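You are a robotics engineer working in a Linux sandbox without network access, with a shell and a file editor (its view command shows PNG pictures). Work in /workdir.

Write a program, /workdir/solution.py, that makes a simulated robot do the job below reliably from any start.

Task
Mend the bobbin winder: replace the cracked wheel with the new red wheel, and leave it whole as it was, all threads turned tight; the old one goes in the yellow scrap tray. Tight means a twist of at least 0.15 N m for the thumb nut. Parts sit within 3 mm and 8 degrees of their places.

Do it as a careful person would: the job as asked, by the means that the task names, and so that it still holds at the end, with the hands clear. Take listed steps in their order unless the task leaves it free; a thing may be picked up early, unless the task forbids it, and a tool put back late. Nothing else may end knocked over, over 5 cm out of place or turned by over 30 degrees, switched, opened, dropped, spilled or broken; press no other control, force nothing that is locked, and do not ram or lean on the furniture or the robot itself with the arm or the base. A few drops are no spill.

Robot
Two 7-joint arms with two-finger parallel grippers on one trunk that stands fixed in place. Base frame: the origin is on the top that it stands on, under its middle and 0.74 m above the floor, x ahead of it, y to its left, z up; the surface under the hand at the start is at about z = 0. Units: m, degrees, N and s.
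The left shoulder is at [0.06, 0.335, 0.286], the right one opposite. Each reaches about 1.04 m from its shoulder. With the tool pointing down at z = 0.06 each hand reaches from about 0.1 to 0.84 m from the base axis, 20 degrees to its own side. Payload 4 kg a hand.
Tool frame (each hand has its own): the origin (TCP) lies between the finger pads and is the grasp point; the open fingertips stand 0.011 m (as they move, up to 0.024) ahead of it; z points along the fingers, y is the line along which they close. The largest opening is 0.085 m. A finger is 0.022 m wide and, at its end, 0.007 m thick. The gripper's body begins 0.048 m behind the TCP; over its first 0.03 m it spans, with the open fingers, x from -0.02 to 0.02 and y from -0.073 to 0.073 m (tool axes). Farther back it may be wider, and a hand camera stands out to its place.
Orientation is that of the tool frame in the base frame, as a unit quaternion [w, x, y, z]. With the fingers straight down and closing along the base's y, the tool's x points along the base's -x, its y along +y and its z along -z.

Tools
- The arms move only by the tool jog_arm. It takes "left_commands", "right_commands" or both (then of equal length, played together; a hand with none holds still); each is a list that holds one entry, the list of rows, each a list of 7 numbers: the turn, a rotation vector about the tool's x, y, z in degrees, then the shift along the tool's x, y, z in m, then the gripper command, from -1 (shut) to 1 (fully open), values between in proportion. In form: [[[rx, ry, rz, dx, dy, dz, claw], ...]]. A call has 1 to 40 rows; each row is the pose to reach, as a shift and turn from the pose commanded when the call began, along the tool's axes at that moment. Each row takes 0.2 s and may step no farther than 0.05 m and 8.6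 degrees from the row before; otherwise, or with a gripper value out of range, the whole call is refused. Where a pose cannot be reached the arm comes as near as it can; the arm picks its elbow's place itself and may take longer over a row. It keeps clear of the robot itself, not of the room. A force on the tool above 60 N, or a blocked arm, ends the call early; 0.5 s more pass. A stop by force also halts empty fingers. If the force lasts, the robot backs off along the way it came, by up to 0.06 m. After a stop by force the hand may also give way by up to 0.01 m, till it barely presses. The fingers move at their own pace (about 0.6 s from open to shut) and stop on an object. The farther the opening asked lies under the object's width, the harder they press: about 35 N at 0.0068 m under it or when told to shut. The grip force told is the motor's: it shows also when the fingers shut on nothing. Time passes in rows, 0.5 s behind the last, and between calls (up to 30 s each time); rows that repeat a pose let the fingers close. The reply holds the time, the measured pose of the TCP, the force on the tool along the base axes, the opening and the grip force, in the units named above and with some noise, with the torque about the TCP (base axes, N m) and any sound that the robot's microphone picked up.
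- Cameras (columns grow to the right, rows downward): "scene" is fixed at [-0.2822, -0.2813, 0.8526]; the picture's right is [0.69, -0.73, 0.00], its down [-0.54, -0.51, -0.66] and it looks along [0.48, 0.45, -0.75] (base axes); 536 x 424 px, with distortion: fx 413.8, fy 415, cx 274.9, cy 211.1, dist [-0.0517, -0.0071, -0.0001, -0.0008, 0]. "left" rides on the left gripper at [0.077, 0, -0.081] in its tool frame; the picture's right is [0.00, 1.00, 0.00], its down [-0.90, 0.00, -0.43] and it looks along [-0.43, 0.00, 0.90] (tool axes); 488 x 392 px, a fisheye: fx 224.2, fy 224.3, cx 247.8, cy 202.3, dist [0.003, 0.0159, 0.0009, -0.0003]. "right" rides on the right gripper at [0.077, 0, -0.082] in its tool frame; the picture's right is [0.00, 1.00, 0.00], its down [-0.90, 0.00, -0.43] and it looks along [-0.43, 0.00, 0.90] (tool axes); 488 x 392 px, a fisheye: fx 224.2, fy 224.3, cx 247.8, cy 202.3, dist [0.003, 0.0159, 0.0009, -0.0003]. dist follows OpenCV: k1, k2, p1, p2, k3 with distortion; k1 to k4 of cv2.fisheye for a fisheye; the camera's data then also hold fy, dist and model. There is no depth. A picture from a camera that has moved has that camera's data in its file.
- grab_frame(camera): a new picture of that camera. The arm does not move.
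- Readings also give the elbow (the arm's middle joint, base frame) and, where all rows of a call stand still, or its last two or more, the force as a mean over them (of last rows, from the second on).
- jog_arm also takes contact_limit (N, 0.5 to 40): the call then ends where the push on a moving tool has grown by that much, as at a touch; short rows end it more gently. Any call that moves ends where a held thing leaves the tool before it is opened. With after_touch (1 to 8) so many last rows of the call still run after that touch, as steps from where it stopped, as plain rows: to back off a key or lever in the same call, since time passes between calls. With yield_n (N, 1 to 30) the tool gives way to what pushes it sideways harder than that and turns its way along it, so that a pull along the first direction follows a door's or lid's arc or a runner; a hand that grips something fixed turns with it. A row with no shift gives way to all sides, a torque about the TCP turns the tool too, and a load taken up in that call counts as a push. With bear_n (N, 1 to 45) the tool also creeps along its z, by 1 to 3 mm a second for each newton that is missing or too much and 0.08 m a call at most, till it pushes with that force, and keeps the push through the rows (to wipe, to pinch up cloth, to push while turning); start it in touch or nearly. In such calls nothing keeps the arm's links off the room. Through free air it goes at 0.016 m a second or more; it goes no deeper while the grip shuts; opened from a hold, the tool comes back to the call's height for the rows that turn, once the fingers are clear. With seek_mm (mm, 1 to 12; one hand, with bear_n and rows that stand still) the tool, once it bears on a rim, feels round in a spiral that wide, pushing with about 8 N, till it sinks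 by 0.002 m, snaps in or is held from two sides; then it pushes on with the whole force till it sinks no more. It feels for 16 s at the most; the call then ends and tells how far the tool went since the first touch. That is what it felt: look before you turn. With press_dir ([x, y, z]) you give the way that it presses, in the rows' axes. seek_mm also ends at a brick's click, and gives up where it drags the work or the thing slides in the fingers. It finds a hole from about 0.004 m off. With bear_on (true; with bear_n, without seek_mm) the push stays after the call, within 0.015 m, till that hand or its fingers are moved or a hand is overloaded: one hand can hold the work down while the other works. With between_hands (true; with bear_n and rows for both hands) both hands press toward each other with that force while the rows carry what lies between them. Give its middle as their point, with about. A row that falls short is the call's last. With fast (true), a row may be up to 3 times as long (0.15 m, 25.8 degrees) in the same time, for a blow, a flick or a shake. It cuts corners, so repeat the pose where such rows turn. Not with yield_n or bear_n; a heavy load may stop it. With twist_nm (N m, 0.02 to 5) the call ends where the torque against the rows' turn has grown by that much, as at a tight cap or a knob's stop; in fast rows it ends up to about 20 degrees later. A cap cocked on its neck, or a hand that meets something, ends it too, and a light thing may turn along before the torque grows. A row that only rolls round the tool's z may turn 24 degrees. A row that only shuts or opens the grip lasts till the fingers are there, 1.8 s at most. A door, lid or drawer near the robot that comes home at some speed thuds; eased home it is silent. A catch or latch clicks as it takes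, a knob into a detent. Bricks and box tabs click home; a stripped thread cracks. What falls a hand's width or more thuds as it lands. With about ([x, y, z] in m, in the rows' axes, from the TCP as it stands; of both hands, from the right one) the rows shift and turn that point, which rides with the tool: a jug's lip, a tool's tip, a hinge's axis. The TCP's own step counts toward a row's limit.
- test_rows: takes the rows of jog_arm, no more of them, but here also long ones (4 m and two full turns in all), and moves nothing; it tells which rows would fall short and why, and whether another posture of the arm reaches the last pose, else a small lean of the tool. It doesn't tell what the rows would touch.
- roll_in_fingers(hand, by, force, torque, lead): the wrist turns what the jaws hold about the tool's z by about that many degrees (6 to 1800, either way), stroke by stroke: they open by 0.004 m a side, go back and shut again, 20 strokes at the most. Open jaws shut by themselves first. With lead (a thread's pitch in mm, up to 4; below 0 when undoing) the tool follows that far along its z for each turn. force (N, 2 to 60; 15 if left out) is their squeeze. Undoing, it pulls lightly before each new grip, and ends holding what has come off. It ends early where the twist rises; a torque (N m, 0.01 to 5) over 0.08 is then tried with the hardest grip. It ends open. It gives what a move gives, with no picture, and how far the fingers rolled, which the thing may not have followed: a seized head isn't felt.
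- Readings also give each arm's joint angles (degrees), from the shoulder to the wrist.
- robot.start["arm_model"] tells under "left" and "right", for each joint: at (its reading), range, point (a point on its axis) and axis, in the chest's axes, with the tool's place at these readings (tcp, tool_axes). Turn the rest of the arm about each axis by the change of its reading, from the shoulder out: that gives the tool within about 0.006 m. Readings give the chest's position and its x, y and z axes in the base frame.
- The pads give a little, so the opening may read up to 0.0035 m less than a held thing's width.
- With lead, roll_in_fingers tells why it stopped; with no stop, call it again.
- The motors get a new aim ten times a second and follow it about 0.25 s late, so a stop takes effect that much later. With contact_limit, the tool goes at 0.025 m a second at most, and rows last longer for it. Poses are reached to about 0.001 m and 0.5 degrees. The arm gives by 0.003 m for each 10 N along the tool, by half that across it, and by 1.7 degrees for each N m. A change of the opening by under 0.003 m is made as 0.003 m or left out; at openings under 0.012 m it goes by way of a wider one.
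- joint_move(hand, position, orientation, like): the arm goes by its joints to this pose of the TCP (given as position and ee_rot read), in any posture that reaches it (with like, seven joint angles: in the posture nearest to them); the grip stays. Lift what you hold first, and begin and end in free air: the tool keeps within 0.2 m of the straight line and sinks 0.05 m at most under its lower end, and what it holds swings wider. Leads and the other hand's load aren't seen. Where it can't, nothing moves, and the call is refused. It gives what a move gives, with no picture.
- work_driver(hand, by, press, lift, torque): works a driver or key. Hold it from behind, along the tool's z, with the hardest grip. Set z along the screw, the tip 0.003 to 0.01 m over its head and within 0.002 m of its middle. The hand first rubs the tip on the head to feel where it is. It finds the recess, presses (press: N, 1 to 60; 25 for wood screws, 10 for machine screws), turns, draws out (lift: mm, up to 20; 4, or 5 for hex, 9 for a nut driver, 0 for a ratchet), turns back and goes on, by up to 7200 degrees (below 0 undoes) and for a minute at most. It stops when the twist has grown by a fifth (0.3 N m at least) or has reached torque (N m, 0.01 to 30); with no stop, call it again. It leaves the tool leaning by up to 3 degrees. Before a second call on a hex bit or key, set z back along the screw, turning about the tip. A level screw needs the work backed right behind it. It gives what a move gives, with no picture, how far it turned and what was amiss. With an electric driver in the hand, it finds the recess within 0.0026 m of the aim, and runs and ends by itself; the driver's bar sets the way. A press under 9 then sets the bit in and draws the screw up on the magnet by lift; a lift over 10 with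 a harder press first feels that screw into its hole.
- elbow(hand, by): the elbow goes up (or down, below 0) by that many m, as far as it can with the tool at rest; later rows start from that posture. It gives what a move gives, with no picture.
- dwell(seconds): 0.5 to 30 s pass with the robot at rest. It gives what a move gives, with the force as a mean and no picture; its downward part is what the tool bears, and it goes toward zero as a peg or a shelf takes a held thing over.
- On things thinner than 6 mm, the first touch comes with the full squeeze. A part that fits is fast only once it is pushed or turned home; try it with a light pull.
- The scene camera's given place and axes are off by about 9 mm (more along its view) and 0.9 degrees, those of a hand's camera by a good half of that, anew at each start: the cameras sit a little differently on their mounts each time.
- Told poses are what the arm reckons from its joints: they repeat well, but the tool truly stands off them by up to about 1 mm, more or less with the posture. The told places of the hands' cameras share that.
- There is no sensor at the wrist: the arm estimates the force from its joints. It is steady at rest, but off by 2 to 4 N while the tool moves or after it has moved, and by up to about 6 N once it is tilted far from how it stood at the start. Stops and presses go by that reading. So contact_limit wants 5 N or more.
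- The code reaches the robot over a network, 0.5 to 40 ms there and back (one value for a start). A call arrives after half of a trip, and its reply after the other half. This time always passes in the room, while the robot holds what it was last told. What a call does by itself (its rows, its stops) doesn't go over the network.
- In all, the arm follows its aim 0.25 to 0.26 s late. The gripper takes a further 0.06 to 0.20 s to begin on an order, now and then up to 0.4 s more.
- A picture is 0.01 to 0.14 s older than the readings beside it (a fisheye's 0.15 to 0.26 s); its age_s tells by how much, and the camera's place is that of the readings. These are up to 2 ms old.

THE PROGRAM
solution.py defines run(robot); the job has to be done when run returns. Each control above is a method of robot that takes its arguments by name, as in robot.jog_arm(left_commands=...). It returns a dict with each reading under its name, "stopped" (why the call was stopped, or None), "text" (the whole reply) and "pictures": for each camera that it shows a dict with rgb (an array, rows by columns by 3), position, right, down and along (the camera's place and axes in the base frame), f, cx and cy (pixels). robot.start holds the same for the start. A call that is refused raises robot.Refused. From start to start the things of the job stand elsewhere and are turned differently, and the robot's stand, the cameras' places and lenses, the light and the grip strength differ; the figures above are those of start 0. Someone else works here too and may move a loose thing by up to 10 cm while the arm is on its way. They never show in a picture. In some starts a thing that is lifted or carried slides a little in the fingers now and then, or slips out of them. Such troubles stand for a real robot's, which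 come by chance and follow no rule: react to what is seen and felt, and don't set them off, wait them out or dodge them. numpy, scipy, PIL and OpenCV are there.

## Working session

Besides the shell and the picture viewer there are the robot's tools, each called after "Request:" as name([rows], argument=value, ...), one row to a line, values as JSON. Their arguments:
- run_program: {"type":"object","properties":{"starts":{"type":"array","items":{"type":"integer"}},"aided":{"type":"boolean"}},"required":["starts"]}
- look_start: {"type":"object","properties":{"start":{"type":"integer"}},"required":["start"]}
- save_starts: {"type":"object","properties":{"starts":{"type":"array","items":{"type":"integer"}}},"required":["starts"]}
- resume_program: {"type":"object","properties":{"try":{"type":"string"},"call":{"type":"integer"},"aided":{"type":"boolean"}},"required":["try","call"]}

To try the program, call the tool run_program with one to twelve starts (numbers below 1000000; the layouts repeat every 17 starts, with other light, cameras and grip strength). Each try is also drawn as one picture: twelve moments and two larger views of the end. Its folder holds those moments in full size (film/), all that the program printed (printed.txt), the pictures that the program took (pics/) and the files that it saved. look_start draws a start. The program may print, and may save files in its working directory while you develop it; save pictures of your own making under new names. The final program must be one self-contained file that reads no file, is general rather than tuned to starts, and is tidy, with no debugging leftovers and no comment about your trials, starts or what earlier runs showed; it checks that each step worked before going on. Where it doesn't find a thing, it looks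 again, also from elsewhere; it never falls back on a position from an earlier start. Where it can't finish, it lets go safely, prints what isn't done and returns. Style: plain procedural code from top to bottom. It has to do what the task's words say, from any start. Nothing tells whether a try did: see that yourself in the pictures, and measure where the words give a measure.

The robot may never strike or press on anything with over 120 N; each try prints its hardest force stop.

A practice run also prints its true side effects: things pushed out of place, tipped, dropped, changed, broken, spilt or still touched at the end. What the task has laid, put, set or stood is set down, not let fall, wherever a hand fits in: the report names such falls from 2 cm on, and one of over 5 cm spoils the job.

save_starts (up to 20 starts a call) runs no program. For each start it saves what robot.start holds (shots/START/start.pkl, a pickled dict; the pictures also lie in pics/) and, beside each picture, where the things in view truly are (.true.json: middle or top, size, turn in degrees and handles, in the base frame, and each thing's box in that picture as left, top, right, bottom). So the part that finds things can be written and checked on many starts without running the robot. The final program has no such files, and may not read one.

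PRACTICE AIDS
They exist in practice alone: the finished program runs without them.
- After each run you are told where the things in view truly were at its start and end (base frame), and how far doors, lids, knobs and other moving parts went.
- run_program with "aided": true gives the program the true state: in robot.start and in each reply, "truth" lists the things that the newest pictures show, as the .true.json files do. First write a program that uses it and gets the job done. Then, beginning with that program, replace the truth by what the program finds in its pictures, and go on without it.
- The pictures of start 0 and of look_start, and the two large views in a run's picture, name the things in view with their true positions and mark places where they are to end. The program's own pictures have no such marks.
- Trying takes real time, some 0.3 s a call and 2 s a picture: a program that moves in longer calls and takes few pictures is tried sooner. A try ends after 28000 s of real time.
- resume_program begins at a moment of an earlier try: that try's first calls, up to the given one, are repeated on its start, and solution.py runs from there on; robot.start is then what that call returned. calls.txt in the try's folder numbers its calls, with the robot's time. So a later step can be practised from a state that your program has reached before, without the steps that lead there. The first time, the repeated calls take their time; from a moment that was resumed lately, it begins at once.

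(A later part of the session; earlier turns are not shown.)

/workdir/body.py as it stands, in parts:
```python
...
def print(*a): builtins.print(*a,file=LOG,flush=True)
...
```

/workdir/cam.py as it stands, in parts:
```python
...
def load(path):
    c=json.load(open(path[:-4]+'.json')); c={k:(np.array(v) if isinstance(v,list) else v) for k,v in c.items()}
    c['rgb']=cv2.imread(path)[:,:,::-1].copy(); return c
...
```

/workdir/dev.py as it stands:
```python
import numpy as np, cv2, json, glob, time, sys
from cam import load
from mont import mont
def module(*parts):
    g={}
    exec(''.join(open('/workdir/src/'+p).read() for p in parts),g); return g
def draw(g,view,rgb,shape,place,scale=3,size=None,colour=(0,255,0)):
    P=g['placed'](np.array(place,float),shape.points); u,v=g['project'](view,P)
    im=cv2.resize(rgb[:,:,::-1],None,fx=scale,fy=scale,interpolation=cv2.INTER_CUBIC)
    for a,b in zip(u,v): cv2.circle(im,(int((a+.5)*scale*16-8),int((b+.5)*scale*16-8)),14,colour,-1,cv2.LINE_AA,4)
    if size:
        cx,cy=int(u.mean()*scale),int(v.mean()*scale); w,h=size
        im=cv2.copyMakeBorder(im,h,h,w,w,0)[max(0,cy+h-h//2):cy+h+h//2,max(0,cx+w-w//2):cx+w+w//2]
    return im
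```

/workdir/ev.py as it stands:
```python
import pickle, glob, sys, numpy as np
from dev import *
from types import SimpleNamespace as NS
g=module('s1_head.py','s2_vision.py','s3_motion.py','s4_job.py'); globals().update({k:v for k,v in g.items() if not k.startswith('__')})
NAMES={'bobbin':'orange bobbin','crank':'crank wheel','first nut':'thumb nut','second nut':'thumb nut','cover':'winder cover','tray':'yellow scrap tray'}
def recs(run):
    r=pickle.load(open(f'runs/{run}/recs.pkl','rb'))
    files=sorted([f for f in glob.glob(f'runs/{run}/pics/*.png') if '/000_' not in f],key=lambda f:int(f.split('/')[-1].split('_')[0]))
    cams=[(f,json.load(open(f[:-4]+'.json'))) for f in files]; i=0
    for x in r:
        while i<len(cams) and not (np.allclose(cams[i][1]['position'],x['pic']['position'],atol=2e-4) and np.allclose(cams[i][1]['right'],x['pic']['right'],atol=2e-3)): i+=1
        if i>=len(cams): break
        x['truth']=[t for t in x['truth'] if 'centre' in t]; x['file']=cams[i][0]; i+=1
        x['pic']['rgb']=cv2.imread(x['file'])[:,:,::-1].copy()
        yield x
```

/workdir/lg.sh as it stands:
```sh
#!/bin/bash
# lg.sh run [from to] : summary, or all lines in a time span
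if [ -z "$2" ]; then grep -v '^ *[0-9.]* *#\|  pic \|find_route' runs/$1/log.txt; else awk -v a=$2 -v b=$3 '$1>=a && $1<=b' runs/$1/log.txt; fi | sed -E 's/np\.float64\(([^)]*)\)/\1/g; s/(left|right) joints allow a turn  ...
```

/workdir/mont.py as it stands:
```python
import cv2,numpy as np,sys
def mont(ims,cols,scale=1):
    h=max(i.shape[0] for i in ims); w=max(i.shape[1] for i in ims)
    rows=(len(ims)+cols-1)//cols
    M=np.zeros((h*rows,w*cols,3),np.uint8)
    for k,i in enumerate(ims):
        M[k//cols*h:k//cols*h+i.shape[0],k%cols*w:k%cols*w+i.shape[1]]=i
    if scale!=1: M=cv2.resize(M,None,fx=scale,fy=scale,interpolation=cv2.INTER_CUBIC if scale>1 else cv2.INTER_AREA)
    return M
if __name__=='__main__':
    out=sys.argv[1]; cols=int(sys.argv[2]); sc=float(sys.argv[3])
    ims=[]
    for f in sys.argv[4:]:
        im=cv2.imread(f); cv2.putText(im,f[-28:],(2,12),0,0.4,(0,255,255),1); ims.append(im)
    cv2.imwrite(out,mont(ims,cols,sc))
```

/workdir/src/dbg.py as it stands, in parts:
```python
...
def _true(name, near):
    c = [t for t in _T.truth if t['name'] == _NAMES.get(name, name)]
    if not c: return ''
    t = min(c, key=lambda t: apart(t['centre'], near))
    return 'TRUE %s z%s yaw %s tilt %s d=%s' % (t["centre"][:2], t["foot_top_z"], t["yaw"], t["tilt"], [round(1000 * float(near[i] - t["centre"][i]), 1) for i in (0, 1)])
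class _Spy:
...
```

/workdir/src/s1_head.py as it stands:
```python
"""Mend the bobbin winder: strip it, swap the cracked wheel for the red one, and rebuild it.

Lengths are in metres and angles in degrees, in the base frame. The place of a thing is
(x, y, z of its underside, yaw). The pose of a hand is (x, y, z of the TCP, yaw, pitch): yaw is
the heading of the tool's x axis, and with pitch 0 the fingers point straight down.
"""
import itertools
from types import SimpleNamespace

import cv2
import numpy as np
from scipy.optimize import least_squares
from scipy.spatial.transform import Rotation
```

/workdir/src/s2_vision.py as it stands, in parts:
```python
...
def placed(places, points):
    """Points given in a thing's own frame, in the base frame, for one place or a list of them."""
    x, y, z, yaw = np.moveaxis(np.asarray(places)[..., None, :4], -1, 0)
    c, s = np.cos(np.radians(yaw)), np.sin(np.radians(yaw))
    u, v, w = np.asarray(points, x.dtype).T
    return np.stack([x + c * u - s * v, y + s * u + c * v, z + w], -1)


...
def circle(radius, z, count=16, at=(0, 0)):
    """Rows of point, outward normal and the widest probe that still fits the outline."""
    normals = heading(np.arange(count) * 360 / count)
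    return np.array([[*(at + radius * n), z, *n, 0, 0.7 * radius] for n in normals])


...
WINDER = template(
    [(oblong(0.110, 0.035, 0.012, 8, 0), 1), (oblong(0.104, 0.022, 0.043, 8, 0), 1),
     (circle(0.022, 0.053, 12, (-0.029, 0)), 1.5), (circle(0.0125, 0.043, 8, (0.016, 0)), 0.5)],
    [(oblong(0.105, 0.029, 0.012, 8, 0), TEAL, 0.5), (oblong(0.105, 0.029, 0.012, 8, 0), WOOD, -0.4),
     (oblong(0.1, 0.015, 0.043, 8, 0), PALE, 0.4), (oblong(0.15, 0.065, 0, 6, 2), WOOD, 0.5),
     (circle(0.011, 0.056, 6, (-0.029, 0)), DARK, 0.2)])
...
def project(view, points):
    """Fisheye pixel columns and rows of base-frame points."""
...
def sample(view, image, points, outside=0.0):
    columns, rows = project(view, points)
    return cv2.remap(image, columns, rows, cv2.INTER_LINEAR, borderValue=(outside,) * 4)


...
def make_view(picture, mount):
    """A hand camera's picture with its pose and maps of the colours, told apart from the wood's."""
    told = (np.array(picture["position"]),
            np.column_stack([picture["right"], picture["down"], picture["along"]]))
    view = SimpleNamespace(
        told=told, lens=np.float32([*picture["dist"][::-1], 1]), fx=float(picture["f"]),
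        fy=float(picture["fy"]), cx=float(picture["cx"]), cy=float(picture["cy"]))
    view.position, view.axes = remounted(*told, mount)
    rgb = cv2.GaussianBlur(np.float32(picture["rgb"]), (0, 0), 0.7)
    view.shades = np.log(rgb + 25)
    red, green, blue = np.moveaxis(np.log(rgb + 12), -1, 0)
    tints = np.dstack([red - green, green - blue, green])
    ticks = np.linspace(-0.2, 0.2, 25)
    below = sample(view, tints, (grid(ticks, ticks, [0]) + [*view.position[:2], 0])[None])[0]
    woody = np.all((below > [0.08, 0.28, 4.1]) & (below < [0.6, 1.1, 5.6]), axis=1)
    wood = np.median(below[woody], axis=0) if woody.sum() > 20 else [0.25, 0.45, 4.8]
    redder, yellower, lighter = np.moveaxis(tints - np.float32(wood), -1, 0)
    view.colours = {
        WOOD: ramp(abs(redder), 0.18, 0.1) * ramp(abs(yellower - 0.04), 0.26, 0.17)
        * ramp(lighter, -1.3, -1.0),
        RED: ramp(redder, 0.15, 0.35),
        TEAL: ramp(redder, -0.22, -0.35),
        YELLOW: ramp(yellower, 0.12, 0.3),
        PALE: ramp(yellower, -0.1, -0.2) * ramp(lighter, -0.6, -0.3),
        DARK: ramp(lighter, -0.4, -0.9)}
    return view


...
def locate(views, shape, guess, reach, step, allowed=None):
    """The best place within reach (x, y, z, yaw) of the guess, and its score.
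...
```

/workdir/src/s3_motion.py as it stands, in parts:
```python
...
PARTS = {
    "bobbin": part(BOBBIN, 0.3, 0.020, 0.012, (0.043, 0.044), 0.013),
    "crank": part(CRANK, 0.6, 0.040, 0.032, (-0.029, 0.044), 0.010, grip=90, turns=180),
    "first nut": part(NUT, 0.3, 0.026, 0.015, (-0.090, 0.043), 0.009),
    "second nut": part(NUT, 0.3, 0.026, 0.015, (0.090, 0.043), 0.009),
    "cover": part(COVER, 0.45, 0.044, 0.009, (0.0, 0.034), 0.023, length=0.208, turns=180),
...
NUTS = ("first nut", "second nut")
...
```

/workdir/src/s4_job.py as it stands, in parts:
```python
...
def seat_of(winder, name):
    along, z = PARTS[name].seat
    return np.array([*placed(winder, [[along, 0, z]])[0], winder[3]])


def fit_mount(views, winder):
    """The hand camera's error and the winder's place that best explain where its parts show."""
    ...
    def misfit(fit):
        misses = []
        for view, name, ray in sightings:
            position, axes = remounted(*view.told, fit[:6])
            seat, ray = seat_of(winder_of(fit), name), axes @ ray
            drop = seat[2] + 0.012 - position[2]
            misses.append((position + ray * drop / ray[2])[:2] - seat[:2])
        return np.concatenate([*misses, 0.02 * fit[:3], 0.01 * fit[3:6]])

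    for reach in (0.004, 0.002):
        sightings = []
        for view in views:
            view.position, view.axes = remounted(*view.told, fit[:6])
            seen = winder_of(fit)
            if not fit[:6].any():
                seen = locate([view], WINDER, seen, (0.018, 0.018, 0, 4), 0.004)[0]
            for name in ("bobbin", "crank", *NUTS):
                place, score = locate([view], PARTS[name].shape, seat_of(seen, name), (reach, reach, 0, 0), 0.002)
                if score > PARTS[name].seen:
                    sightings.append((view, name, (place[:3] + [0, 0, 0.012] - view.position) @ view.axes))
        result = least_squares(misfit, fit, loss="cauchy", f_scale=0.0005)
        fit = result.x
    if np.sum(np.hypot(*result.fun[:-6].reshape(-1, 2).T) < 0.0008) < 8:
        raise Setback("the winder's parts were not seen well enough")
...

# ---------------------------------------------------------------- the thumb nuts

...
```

```bash
cd /workdir && for s in 4 10 14; do echo "== $s"; W=200 ./lg.sh 011_start$s | grep "push_home\|twist_reaches\|!!\|lifts_off\|fit_mount"; done; ls runs/011_start2/pics | tail -4
```

```text
== 4
  25.6 fit_mount (array([-5.3,  4.5, -5.4]), array([ 0.49, -0.15,  0.81]), [0.2296, -0.2519, 0.0, -45.4], -45.43) 
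 180.3 lifts_off True {'first nut': 2255.279439772694, 'second nut': 0} 
 299.9 lifts_off True {'second nut': 2258.486156496535} 
 382.4 push_home short 0.4 side [ 1.3 -0. ] 
 410.2 push_home short 0.1 side [ 0.2 -0.1] 
 438.6 lifts_off False {} 
 557.8 twist_reaches False {'first nut': -95.58312816501683} TRUE [0.167, -0.188] z[0.043, 0.057] yaw 104.0 tilt 0 d=[-0.6, 0.2] 
 572.8 twist_reaches True {'first nut': -95.58312816501683} TRUE [0.167, -0.188] z[0.043, 0.057] yaw 104.0 tilt 0 d=[-0.6, 0.2] 
 600.1 lifts_off False {'first nut': 0} 
 723.0 twist_reaches True {'first nut': 0, 'second nut': -19.650719924667015} TRUE [0.294, -0.315] z[0.043, 0.057] yaw 39.0 tilt 0 d=[-1.2, -1.0] 
 736.3 twist_reaches True {'first nut': 0, 'second nut': -19.650719924667015} TRUE [0.294, -0.315] z[0.043, 0.057] yaw 39.0 tilt 0 d=[-1.2, -1.0] 
 753.9 push_home short 0.0 side [ 0.7 -0.4] 
 764.9 !! Setback the bobbin slipped out of the fingers in follow
 782.4 push_home short -0.1 side [0.4 0. ] 
== 10
  25.6 fit_mount (array([-7.9,  3.9, -4.1]), array([0.19, 0.33, 0.49]), [0.1854, 0.0591, 0.0, -89.7], -89.72) 
 179.4 lifts_off True {'first nut': 2253.801762237404, 'second nut': 0} 
 300.4 lifts_off True {'second nut': 2259.1117628888264} 
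 380.9 push_home short 0.1 side [-0.7 -0.2] 
 409.4 push_home short 0.1 side [-0.9 -1.6] 
 436.1 lifts_off False {} 
 566.0 twist_reaches False {'first nut': -176.1455041425641} TRUE [0.185, 0.149] z[0.043, 0.057] yaw 68.0 tilt 0 d=[-0.1, 0.1] 
 579.5 twist_reaches True {'first nut': -176.1455041425641} TRUE [0.185, 0.149] z[0.043, 0.057] yaw 68.0 tilt 0 d=[-0.1, 0.1] 
 607.0 lifts_off False {'first nut': 0} 
 698.6 twist_reaches False {'first nut': 0, 'second nut': 237.06291425842696} TRUE [0.185, -0.031] z[0.043, 0.058] yaw -145.0 tilt 0 d=[0.8, 0.1] 
 706.7 twist_reaches False {'first nut': 0, 'second nut': 237.06291425842696} TRUE [0.185, -0.031] z[0.043, 0.058] yaw 154.0 tilt 0 d=[0.8, 0.1] 
 714.7 twist_reaches False {'first nut': 0, 'second nut': 237.06291425842696} TRUE [0.185, -0.031] z[0.043, 0.058] yaw 94.0 tilt 0 d=[0.8, 0.1] 
 734.5 twist_reaches True {'first nut': 0, 'second nut': 164.66900713818825} TRUE [0.185, -0.031] z[0.043, 0.057] yaw 4.0 tilt 0 d=[0.8, 0.1] 
 747.5 twist_reaches True {'first nut': 0, 'second nut': 164.66900713818825} TRUE [0.185, -0.031] z[0.043, 0.057] yaw 2.0 tilt 0 d=[0.8, 0.1] 
 773.6 push_home short 0.0 side [-0.1 -2. ] 
 792.5 push_home short -0.3 side [-0.3 -0.3] 
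== 14
  25.8 fit_mount (array([ 1.6, -3.4,  0.9]), array([-0.82,  0.64, -0.17]), [0.1849, 0.1594, 0.0, -89.8], -89.81) 
 184.4 lifts_off True {'first nut': 2255.8342432080635, 'second nut': 0} 
 301.8 lifts_off True {'second nut': 2256.5968420291324} 
 388.4 push_home short -0.3 side [-0.7 -0.1] 
 412.8 push_home short -0.1 side [-0.3 -1.7] 
 438.1 lifts_off False {} 
 558.3 twist_reaches False {'first nut': -131.86849026615022} TRUE [0.185, 0.249] z[0.043, 0.057] yaw -16.0 tilt 0 d=[-0.4, 0.4] 
 571.7 twist_reaches True {'first nut': -131.86849026615022} TRUE [0.185, 0.249] z[0.043, 0.057] yaw -17.0 tilt 0 d=[-0.4, 0.4] 
 598.1 lifts_off False {'first nut': 0} 
 704.6 twist_reaches False {'first nut': 0, 'second nut': 141.3341728741791} TRUE [0.185, 0.069] z[0.043, 0.058] yaw 127.0 tilt 0 d=[0.2, 0.4] 
 712.8 twist_reaches False {'first nut': 0, 'second nut': 141.3341728741791} TRUE [0.185, 0.069] z[0.043, 0.058] yaw 67.0 tilt 0 d=[0.2, 0.4] 
 728.6 twist_reaches True {'first nut': 0, 'second nut': 141.3341728741791} TRUE [0.185, 0.069] z[0.043, 0.057] yaw 20.0 tilt 0 d=[0.2, 0.4] 
 755.4 push_home short 0.1 side [ 0.2 -2.1] 
 774.1 push_home short -0.1 side [ 0.3 -0.2] 
250_left.json
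250_left.png
259_left.json
259_left.png
```

```bash
cd /workdir && ls runs/011_start12/pics/*.png | tr '\n' ' '; python3 mont.py v/a.png 3 1.3 runs/011_start1/pics/203_left.png runs/011_start2/pics/259_left.png $(ls runs/011_start12/pics/*.png | tail -4)
```

```text
runs/011_start12/pics/000_left.png runs/011_start12/pics/000_right.png runs/011_start12/pics/000_scene.png runs/011_start12/pics/005_left.png runs/011_start12/pics/007_left.png runs/011_start12/pics/010_left.png runs/011_start12/pics/013_left.png runs/011_start12/pics/017_left.png runs/011_start12/pics/020_left.png runs/011_start12/pics/024_left.png 
```

View /workdir/v/a.png

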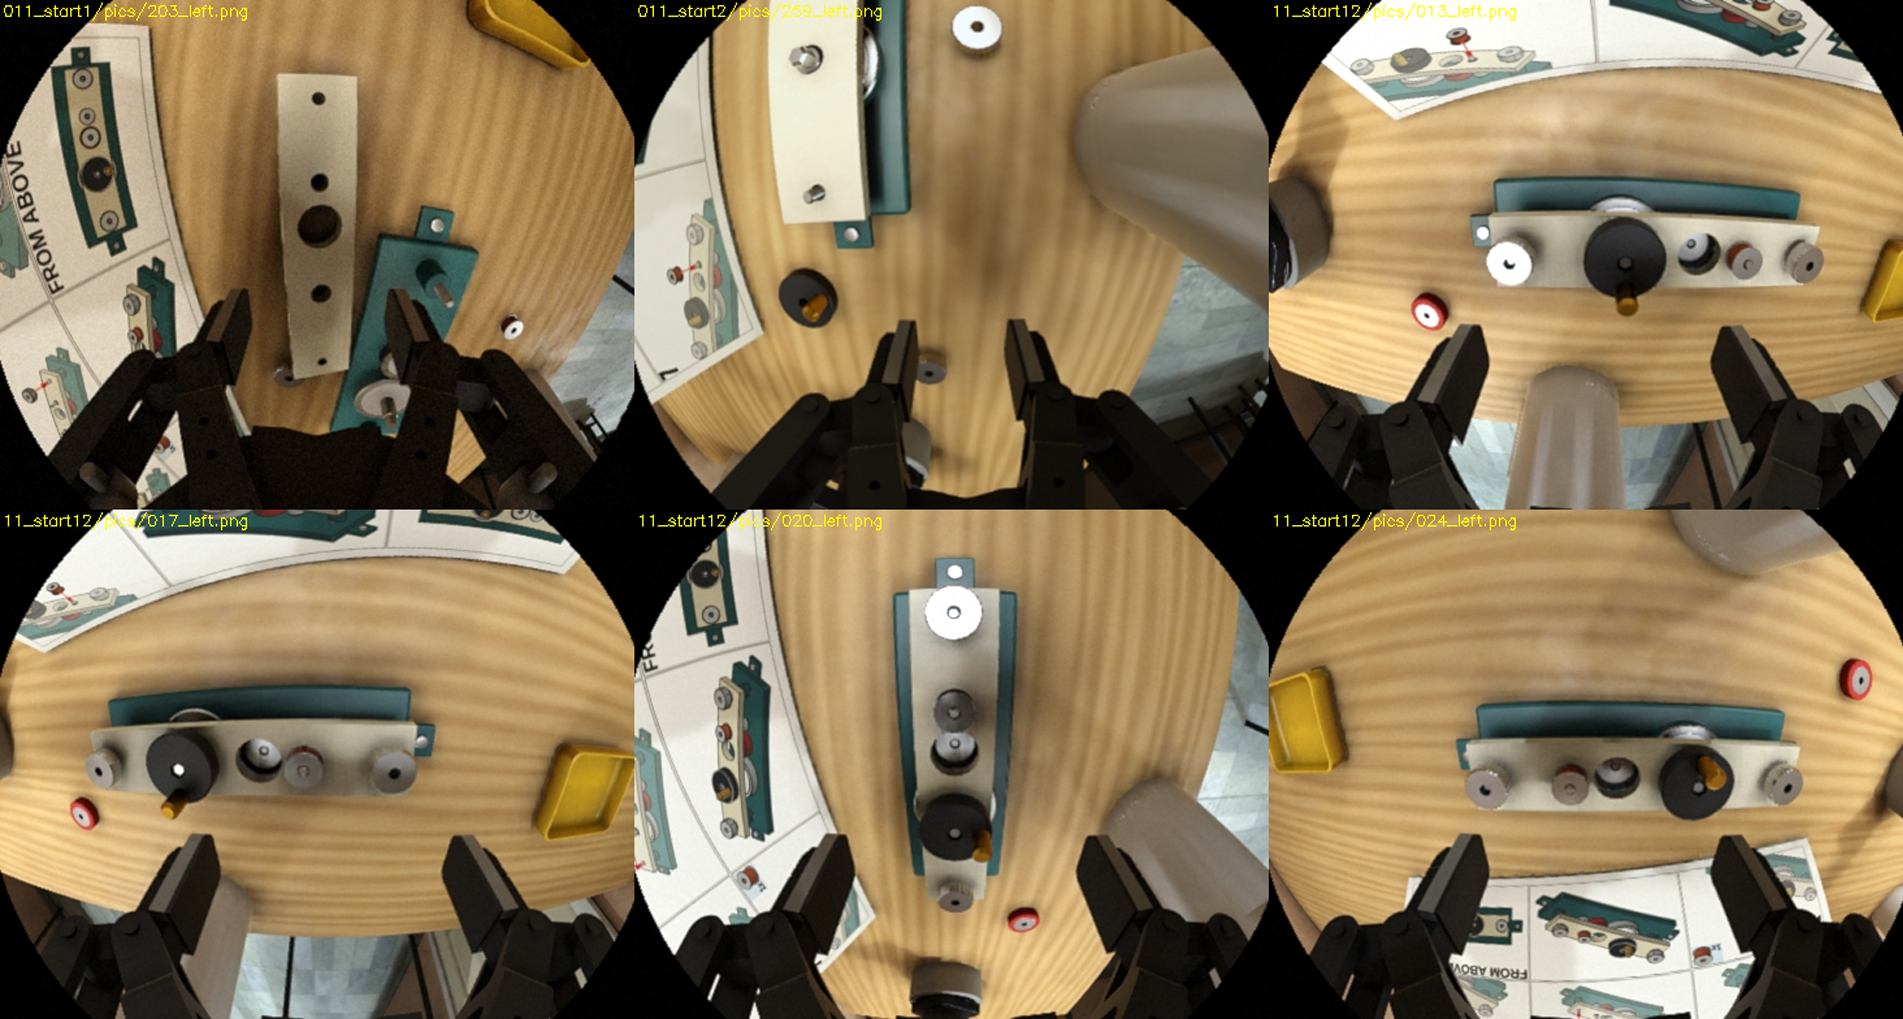

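```bash
cd /workdir && cat > t7.py <<'E'
from ev import *
import os,re
def first7(run):
    files=sorted([f for f in glob.glob(f'runs/{run}/pics/*.png') if '/000_' not in f],key=lambda f:int(f.split('/')[-1].split('_')[0]))[:7]
    return [load(f) for f in files]
def truewinder(run):
    s=int(run.split('start')[1])%17
    return np.array([0.185,0.159,0,-90]) if s in (0,3,14) else np.array([0.185,0.059,0,-90]) if s==10 else np.array([0.2304,-0.2517,0,-45])
if __name__=='__main__':
  for run in sys.argv[1:]:
    pics=first7(run); views=[make_view(p,np.zeros(6)) for p in pics]
    w,sc=locate(views[:3],WINDER,(0.3,0,0,0),(0.3,0.6,0,180),0.018)
    ls=g['least_squares']; out=[]
    def spy(*a,**k): r=ls(*a,**k); out.append(r); return r
    g['least_squares']=spy
    try: m,wd=fit_mount(views[3:],w)
    except Setback as e: print('FAILED'); m,wd=out[-1].x[:6],np.array([*out[-1].x[6:8],0,np.degrees(out[-1].x[8])])
    g['least_squares']=ls
    res=np.hypot(*out[-1].fun[:-6].reshape(-1,2).T)*1000
    print(run,round(sc,2),'err',np.round((wd-truewinder(run))*[1000,1000,0,1],1)[[0,1,3]],'mount',np.round(m[:3]*1000,1),np.round(np.degrees(m[3:]),1),'n',len(res),np.round(np.sort(res),1))
E
python3 t7.py 010_start{1,2,3,11} 011_start{12,16,10,14,4,5,6,7,8}
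```

```text
010_start1 1.33 err [-0.8  0.6 -0.2] mount [ 0.9  6.7 -3.9] [-0.8  0.5  0.2] n 16 [0.1 0.1 0.2 0.2 0.3 0.3 0.3 0.3 0.3 0.4 0.6 0.7 0.8 0.9 1.2 1.2]
010_start2 1.44 err [-0.6  0.5 -0.8] mount [-0.5 -6.1  4.5] [ 0.3 -0.5  1.1] n 16 [0.1 0.2 0.2 0.2 0.3 0.4 0.4 0.4 0.4 0.5 0.5 0.6 0.6 0.6 0.7 0.8]
010_start3 1.73 err [-0.  -1.1 -0.4] mount [ 4.8  1.  -2.5] [-0.7 -0.3  0. ] n 16 [0.1 0.1 0.3 0.3 0.4 0.4 0.4 0.4 0.5 0.5 0.6 0.6 0.7 0.7 0.8 2.6]
010_start11 1.49 err [-2.  -0.2 -0.3] mount [-1.1  5.7 10.1] [-0.4 -0.6 -0.1] n 16 [0.1 0.1 0.1 0.1 0.2 0.2 0.3 0.3 0.4 0.4 0.5 0.5 0.6 0.7 0.8 0.8]
FAILED
011_start12 1.57 err [ 0.3  0.4 -2.4] mount [-8.6  6.6  2.3] [0.3 1.  0.2] n 15 [0.1 0.3 0.4 0.5 1.  1.2 1.4 1.8 2.3 2.6 3.5 3.7 4.2 4.5 5. ]
011_start16 1.72 err [-0.2 -0.1 -0.3] mount [-0.8 -1.5 -1.9] [-0.3 -0.2  0.1] n 16 [0.1 0.1 0.1 0.2 0.2 0.3 0.3 0.3 0.5 0.5 0.5 0.6 0.6 0.7 0.8 0.9]
011_start10 1.85 err [0.4 0.1 0.3] mount [-7.9  3.9 -4.1] [0.2 0.3 0.5] n 16 [0.1 0.1 0.2 0.2 0.3 0.3 0.3 0.4 0.4 0.4 0.4 0.6 0.7 0.7 1.  1.5]
011_start14 1.58 err [-0.1  0.4  0.2] mount [ 1.6 -3.4  0.9] [-0.8  0.6 -0.2] n 16 [0.2 0.2 0.2 0.2 0.2 0.4 0.4 0.5 0.5 0.5 0.5 0.6 0.7 0.9 0.9 1.4]
011_start4 1.7 err [-0.8 -0.2 -0.4] mount [-5.3  4.5 -5.4] [ 0.5 -0.2  0.8] n 16 [0.1 0.1 0.2 0.2 0.2 0.3 0.3 0.3 0.3 0.4 0.5 0.5 0.7 0.8 1.2 1.5]
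011_start5 1.75 err [ 0.6 -0.4 -0. ] mount [ 1.   0.5 -1.2] [-0.2 -0.4 -0.4] n 16 [0.  0.1 0.2 0.2 0.3 0.3 0.3 0.4 0.4 0.5 0.5 0.5 0.5 0.7 1.7 1.7]
011_start6 1.58 err [-1.1 -0.3 -0.3] mount [ 2.5 -3.3 -3.7] [-0.4  0.7 -0. ] n 16 [0.  0.1 0.1 0.2 0.2 0.2 0.3 0.4 0.4 0.5 0.5 0.6 0.6 0.6 0.7 1.1]
011_start7 1.83 err [-0.2  0.5 -0.3] mount [-0.4  0.1 -6.4] [-0.  -0.5  0.8] n 16 [0.2 0.2 0.2 0.2 0.3 0.4 0.4 0.4 0.7 0.7 0.7 0.9 1.2 1.3 1.3 1.4]
011_start8 1.71 err [-0.8  0.3  0.3] mount [-2.2  2.2 -5.2] [-0.1 -0.5  0.3] n 16 [0.1 0.1 0.1 0.3 0.3 0.3 0.3 0.3 0.3 0.4 0.4 0.7 0.8 1.  1.2 1.6]
```

```bash
cd /workdir && cat > t8.py <<'E'
from t7 import *
run='011_start12'
pics=first7(run); views=[make_view(p,np.zeros(6)) for p in pics]
w,sc=locate(views[:3],WINDER,(0.3,0,0,0),(0.3,0.6,0,180),0.018); print(w)
ims=[]
for v,p in zip(views[3:],pics[3:]):
    seen,s=locate([v],WINDER,w,(0.018,0.018,0,4),0.004); print(np.round(seen,4),s)
    seen2,s=locate([v],WINDER,w,(0.025,0.025,0.012,5),0.005); print('  ',np.round(seen2,4),s)
    im=draw(g,v,p['rgb'],WINDER,seen,2)
    for name in ("bobbin","crank",*NUTS):
        place,score=locate([v],PARTS[name].shape,seat_of(seen,name),(0.004,0.004,0,0),0.002)
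        print('    ',name,np.round((place-seat_of(seen,name))[:2]*1000,1),round(score,2))
        u,vv=project(v,placed(place,PARTS[name].shape.points))
        for a,b in zip(u,vv): cv2.circle(im,(int(a*2+.5),int(b*2+.5)),1,(0,0,255),-1)
    ims.append(im[:600])
cv2.imwrite('v/a.png',np.vstack([np.hstack(ims[:2]),np.hstack(ims[2:])]))
E
python3 t8.py
```

```text
[  0.23145221  -0.26034926   0.         -45.41959271]
[  0.2362  -0.2502   0.     -45.6294] 1.6485712007586437
   [ 2.3880e-01 -2.4780e-01  1.7000e-02 -4.5472e+01] 1.800801647333932
     bobbin [ 2.  -0.8] 0.43
     crank [-0.1 -1.9] 0.92
     first nut [-5.8  0.6] 0.42
     second nut [-2.2 -2.9] 0.3
[  0.2467  -0.2549   0.     -44.4685] 1.5615321641910973
   [ 2.42100e-01 -2.48900e-01  1.70000e-02 -4.61364e+01] 1.6013461991728182
     bobbin [-5.4  1.2] 0.31
     crank [-6.  6.] 0.76
     first nut [0.8 0.4] 0.35
     second nut [3.8 0.8] 0.36
[  0.2354  -0.2689   0.     -46.3007] 1.613802193704767
   [ 2.32900e-01 -2.60500e-01  1.70000e-02 -4.56644e+01] 1.9984712452889313
     bobbin [2.8 5.3] 0.28
     crank [-2.9  5.8] 0.79
     first nut [-3.4  1.6] 0.3
     second nut [-1.4 -5.4] 0.28
[  0.2222  -0.2518   0.     -44.6783] 1.626306951580223
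   [ 2.21900e-01 -2.57500e-01  1.70000e-02 -4.53846e+01] 1.67508456749924
     bobbin [5.5 1.7] 0.46
     crank [0.9 0.7] 0.89
     first nut [ 4.2 -0.2] 0.38
     second nut [-3.8 -4.9] 0.32
```

View /workdir/v/a.png

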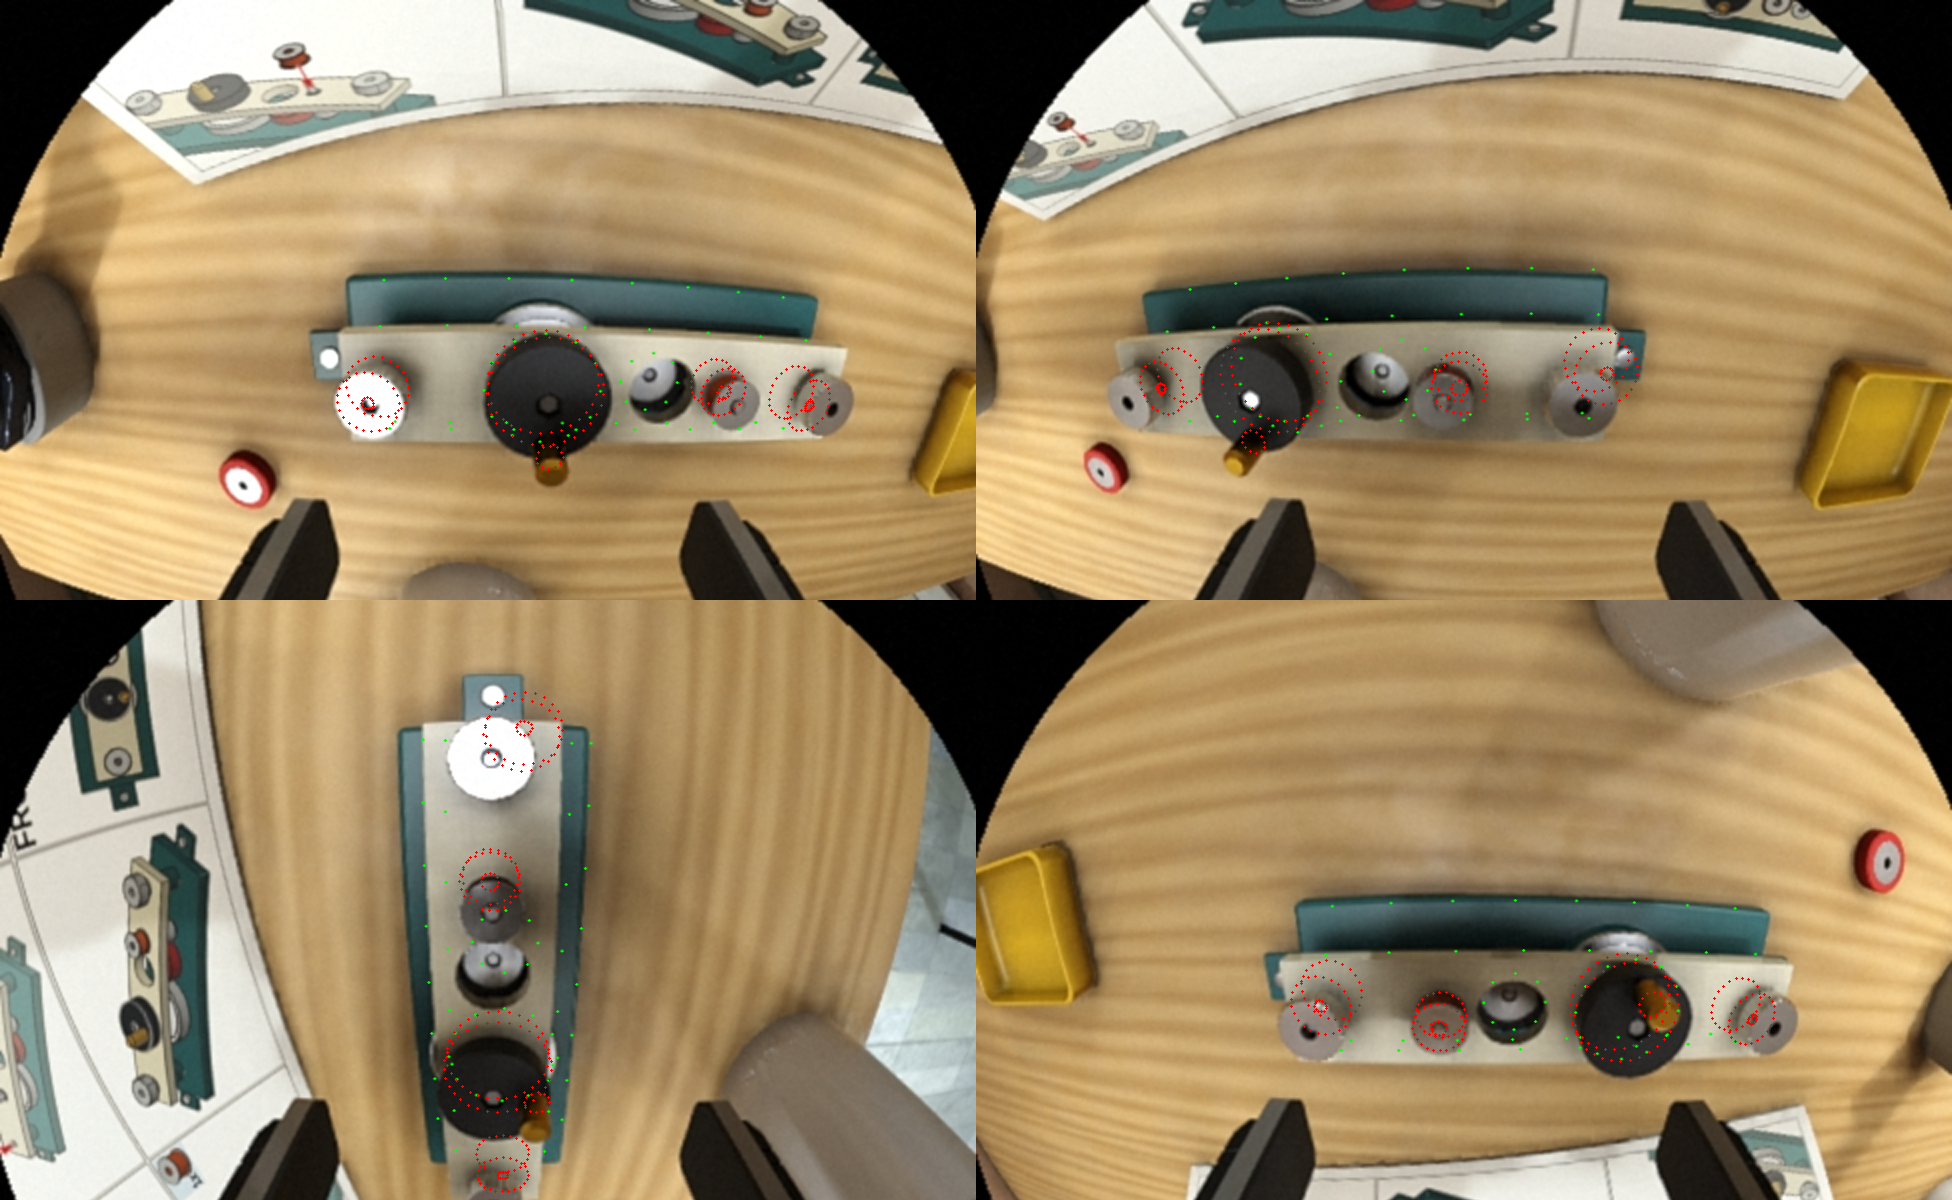

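```bash
cd /workdir && python3 - <<'E'
def sub(f,a,b):
    s=open(f).read(); assert s.count(a)==1,(f,a,s.count(a)); open(f,'w').write(s.replace(a,b))
J='src/s4_job.py'
sub(J,'''    for reach in (0.004, 0.002):
''','''    for reach in (0.004, 0.004, 0.002):
''')
sub(J,'(0.018, 0.018, 0, 4), 0.004)[0]','(0.03, 0.03, 0.03, 5), 0.006)[0]')
sub(J,'0.02 * fit[:3], 0.01 * fit[3:6]])','fit[:6] * [0.02, 0.02, 0.01, 0.01, 0.01, 0.01]])')
E
time python3 t7.py 010_start{1,2,3,11} 011_start{12,16,10,14,4,5,6,7,8}
cat > t9.py <<'E'
from ev import *
import collections
src=''.join(open('src/'+p).read() for p in ('s1_head.py','s2_vision.py')).replace("    view.colours = {","    view.raw=np.dstack([redder,yellower,lighter])\n    view.colours = {")
h={}; exec(src,h)
R=collections.defaultdict(list)
for run in sys.argv[1:]:
  mount=None
  for x in recs(run):
    if 'uses' in x: mount=x['uses'][0]['mount']
    if mount is None: continue
    v=h['make_view'](x['pic'],mount)
    for t in x['truth']:
        if t['name'] in('thumb nut','orange bobbin') and t['foot_top_z'][0]<0.002:
            P=placed(np.array([*t['centre'][:2],0,0]),circle(0.007,t['foot_top_z'][1],8)[:,:3]); u,vv=project(v,P)
            if vv.max()<225 and np.linalg.norm(P[0]-v.position)<0.26 and abs(u.mean()-245)<190 and vv.min()>30:
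                R[t['name']].append(np.median(sample(v,v.raw,P[None])[0],axis=0))
for n,r in R.items():
    r=np.array(r); print(n,len(r)); print(np.round(np.percentile(r,[0,5,25,50,75,95,100],axis=0).T,2))
E
python3 t9.py 010_start{1,2,3,11} 011_start{1,2,11,16,10,14,4,5,6,7,8}
```

```text
010_start1 1.33 err [-0.8  0.6 -0.2] mount [ 1.   6.8 -4. ] [-0.8  0.4  0.2] n 16 [0.1 0.1 0.2 0.2 0.2 0.2 0.3 0.3 0.4 0.5 0.5 0.7 0.7 1.  1.2 1.3]
010_start2 1.44 err [-0.6  0.6 -0.7] mount [-0.8 -6.1  4.2] [ 0.3 -0.4  1. ] n 16 [0.1 0.1 0.1 0.1 0.1 0.2 0.3 0.3 0.4 0.4 0.5 0.6 0.6 0.6 0.7 0.8]
010_start3 1.73 err [-0.  -1.1 -0.4] mount [ 5.3  1.5 -3.1] [-0.5 -0.4  0.1] n 16 [0.  0.1 0.3 0.3 0.3 0.3 0.3 0.4 0.5 0.5 0.6 0.7 0.7 0.8 0.8 1.9]
010_start11 1.49 err [-1.9 -0.1 -0.1] mount [-1.2  5.4 10. ] [-0.5 -0.6 -0.2] n 16 [0.1 0.1 0.2 0.2 0.3 0.4 0.4 0.4 0.5 0.5 0.5 0.5 0.8 0.8 0.8 0.8]
011_start12 1.57 err [-0.5  0.1  0.3] mount [-4.3  0.8 16.1] [-0.   0.2 -0.7] n 16 [0.2 0.2 0.2 0.3 0.3 0.3 0.3 0.3 0.4 0.4 0.5 0.5 0.6 0.7 0.7 1.5]
011_start16 1.72 err [-0.2 -0.2 -0.2] mount [-1.1 -1.5 -1.7] [-0.3 -0.1  0. ] n 16 [0.1 0.1 0.2 0.2 0.2 0.3 0.3 0.3 0.3 0.5 0.6 0.7 0.7 0.8 0.8 0.9]
011_start10 1.85 err [0.4 0.1 0.3] mount [-7.4  4.2 -4.6] [0.3 0.2 0.5] n 16 [0.  0.1 0.1 0.2 0.2 0.3 0.3 0.3 0.4 0.4 0.5 0.6 0.7 0.7 0.7 0.9]
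011_start14 1.58 err [-0.1  0.3  0.2] mount [ 1.9 -3.3  0.7] [-0.8  0.5 -0.2] n 16 [0.2 0.2 0.2 0.3 0.4 0.4 0.4 0.4 0.5 0.5 0.6 0.6 0.6 0.9 0.9 1. ]
011_start4 1.7 err [-0.8 -0.2 -0.5] mount [-5.2  4.5 -5.4] [ 0.5 -0.2  0.8] n 16 [0.1 0.1 0.1 0.2 0.2 0.3 0.3 0.3 0.4 0.5 0.5 0.6 0.7 0.8 1.2 1.5]
011_start5 1.75 err [ 0.5 -0.4 -0. ] mount [ 0.9  0.7 -1.3] [-0.1 -0.4 -0.4] n 16 [0.1 0.1 0.1 0.2 0.2 0.3 0.4 0.4 0.4 0.4 0.5 0.5 0.5 0.7 1.6 1.9]
011_start6 1.58 err [-1.1 -0.3 -0.2] mount [ 2.5 -3.1 -3.9] [-0.4  0.7 -0.1] n 16 [0.1 0.1 0.1 0.1 0.2 0.2 0.2 0.3 0.4 0.4 0.7 0.7 0.7 0.8 0.9 0.9]
011_start7 1.83 err [-0.2  0.6 -0.3] mount [-0.2  0.3 -6.5] [ 0.  -0.6  0.9] n 16 [0.1 0.2 0.3 0.3 0.3 0.4 0.4 0.4 0.4 0.7 1.  1.1 1.2 1.2 1.2 1.5]
011_start8 1.71 err [-0.8  0.3  0.3] mount [-2.1  2.3 -5.2] [-0.  -0.5  0.3] n 16 [0.  0.1 0.1 0.3 0.3 0.3 0.4 0.4 0.4 0.4 0.4 0.7 0.7 1.  1.3 1.6]
orange bobbin 75
[[-0.27 -0.24 -0.2  -0.18 -0.16 -0.13 -0.1 ]
 [-0.47 -0.42 -0.39 -0.37 -0.35 -0.3  -0.29]
 [-0.68 -0.41 -0.17  0.02  0.18  0.58  0.61]]
thumb nut 49
[[-0.23 -0.22 -0.19 -0.16 -0.13 -0.08 -0.03]
 [-0.43 -0.42 -0.4  -0.36 -0.31 -0.26 -0.22]
 [-0.71 -0.61 -0.36 -0.04  0.22  0.61  0.78]]
real	0m39.536s
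user	0m38.989s
sys	0m1.304s
```

```bash
cd /workdir && cp -r src src_v1 && grep -h "test:" runs/01[01]_*/log.txt | sed -E 's/[0-9.]+/N/g' | cut -c1-150 | sort | uniq -c | sort -rn | head; grep -h "out of reach" runs/01[01]_*/log.txt | cut -c1-300 | head -5; for s in 4:755:783 5:38:60 11:318:345; do IFS=: read a b c <<< $s; W=200 ./lg.sh 011_start$a $b $c | grep -B2 -A7 '!!' | cut -c1-200; echo; done
```

```text
      1  N   test: left hand would fall short: row N, N (row N: joint N at its end (N is at the shoulder); short by N m and N degrees; another posture of the 
      1   N   test: left hand would fall short: row N, N (row N: the arm would meet the other arm; short by N m and N degrees; another posture of the arm reac
      1   N   test: left hand would fall short: row N (row N: the arm would meet the other arm; short by N m and N degrees; another posture of the arm reaches
 203.5   #97 l jog 3  [0.1678, -0.2966, 0.0899, -0.1, 0.2] w 0.0403 0.1 F [0.1, -0.8, -1.6] el [0.14, -0.01, 0.52]  left hand out of reach, approached as far as the arm can: row 1 (row 1: the arm would meet the other arm; short by 0.01 m and 0.0 degrees) | left joints allow a turn about the tool's z
 763.7   #338 l jog 1  [0.2604, -0.1464, 0.0268, -74.7, 0.3] w 0.0191 29.9 F [-1.6, 0.0, 0.9] el [0.16, 0.04, 0.57]  J[210.0, -230.0]
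 764.9   #339 l jog 7  [0.2601, -0.1463, 0.0692, -74.7, 0.4] w 0.0 21.5 F [-1.1, 0.2, -0.4] el [0.15, 0.06, 0.59] STOP row 5 : the held thing left the toolJ[210.0, -230.0]
 764.9 !! Setback the bobbin slipped out of the fingers in follow
 766.3   #340 l jog 1  [0.2601, -0.1466, 0.0695, -74.7, 0.4] w 0.0079 0.0 F [-1.0, -0.2, -0.9] el [0.15, 0.06, 0.59]  J[210.0, -230.0]
 768.0   #341 l jog 6  [0.2597, -0.1462, 0.1199, -74.7, 0.4] w 0.0079 0.1 F [-1.5, -0.5, 0.1] el [0.15, 0.08, 0.61]  J[210.0, -220.0]
 768.0 choose left [0.26, -0.1463, 0.0267, 285.0, 0.0] 
 769.6   #343 l jog 3  [0.2602, -0.146, 0.0899, -74.7, -0.1] w 0.036 0.0 F [-1.6, 0.1, 1.7] el [0.15, 0.07, 0.6]  J[210.0, -220.0]
 769.6   pic 344 left
 769.6 search ('bobbin', [0.2613, -0.1445, 0.0, 0.0], 0.34, 'TRUE [0.261, -0.144] z[0.0, 0.012] yaw -75.0 tilt 0 d=[0.3, -0.5]') 
 769.6 sight ('bobbin', [0.2613, -0.1445, 0.0, -74.9], 0.42, 'moved', array([1.2, 1.8]), 'TRUE [0.261, -0.144] z[0.0, 0.012] yaw -75.0 tilt 0 d=[0.3, -0.5]') 

  39.5 choose left [0.1858, -0.3568, 0.0264, 315.0, 0.0] 
  41.8   #31 l jog 7  [0.1852, -0.3569, 0.0901, -45.0, 0.0] w 0.0 27.3 F [0.7, 1.6, 0.2] el [0.1, -0.06, 0.45] STOP row 7 : the held thing left the toolJ[100.0, -150.0]
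  41.8 !! Setback the bobbin slipped out of the fingers in follow
  43.2   #32 l jog 1  [0.1853, -0.3568, 0.0901, -45.0, 0.0] w 0.0081 0.0 F [0.6, 1.6, 0.2] el [0.1, -0.06, 0.45]  J[100.0, -150.0]
  44.4   #33 l jog 3  [0.1851, -0.3567, 0.1209, -45.0, 0.1] w 0.0081 0.2 F [1.0, 1.6, 1.0] el [0.11, -0.05, 0.45]  J[100.0, -150.0]
  44.4 choose left [0.1855, -0.3572, 0.0267, 315.0, 0.0] 
  45.9   #35 l jog 3  [0.186, -0.3564, 0.0892, -45.0, 0.0] w 0.0359 0.1 F [0.7, 1.2, 0.5] el [0.1, -0.06, 0.45]  J[100.0, -150.0]
  45.9   pic 36 left
  45.9 search ('bobbin', [0.1846, -0.3562, 0.0, 0.0], 0.25, 'TRUE [0.183, -0.356] z[0.0, 0.012] yaw -45.0 tilt 0 d=[1.6, -0.2]') 
  45.9 sight ('bobbin', [0.1845, -0.3563, 0.0, -45.0], 0.33, 'moved', array([-0.9,  0.9]), 'TRUE [0.183, -0.356] z[0.0, 0.012] yaw -45.0 tilt 0 d=[1.5, -0.3]') 

 324.9   #137 l jog 40  [-0.0299, -0.167, 0.1197, 255.2, -0.2] w 0.0 27.7 F [1.0, -0.9, -0.8] el [0.04, 0.07, 0.62] STOP row 36 : the held thing left the toolJ[220.0, -80.0] | heard: thud
 324.9 !! Setback the second nut slipped out of the fingers in follow
 326.4   #138 l jog 1  [-0.03, -0.1671, 0.1202, 255.2, -0.2] w 0.0081 0.0 F [0.8, -1.1, -0.6] el [0.04, 0.07, 0.62]  J[220.0, -80.0]
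 326.4 choose left [-0.0294, -0.1655, 0.0267, 285.0, 0.0] 
 328.5   #140 l jog 6  [-0.0294, -0.1656, 0.0896, -75.2, -0.2] w 0.038 0.1 F [-0.1, -0.2, 0.0] el [0.01, 0.06, 0.61]  J[250.0, -40.0]
 328.5   pic 141 left
 328.5 search ('second nut', [0.0007, -0.1532, 0.0, 0.0], 0.18, 'TRUE [0.002, -0.153] z[0.0, 0.015] yaw -60.0 tilt 0 d=[-1.3, -0.2]') 
 328.5 sight ('second nut', [-0.0232, -0.1555, 0.0, 204.8], -0.02, 'moved', array([ 6.2, 10. ]), 'TRUE [0.002, -0.153] z[0.0, 0.015] yaw -60.0 tilt 0 d=[-25.2, -2.5]') 
 328.5 sight ('second nut', [0.284, -0.3238, 0.043, -45.4], -0.3, 'moved', array([-8., -8.]), 'TRUE [0.17, -0.297] z[0.0, 0.015] yaw -14.0 tilt 0 d=[114.0, -26.8]') 
```

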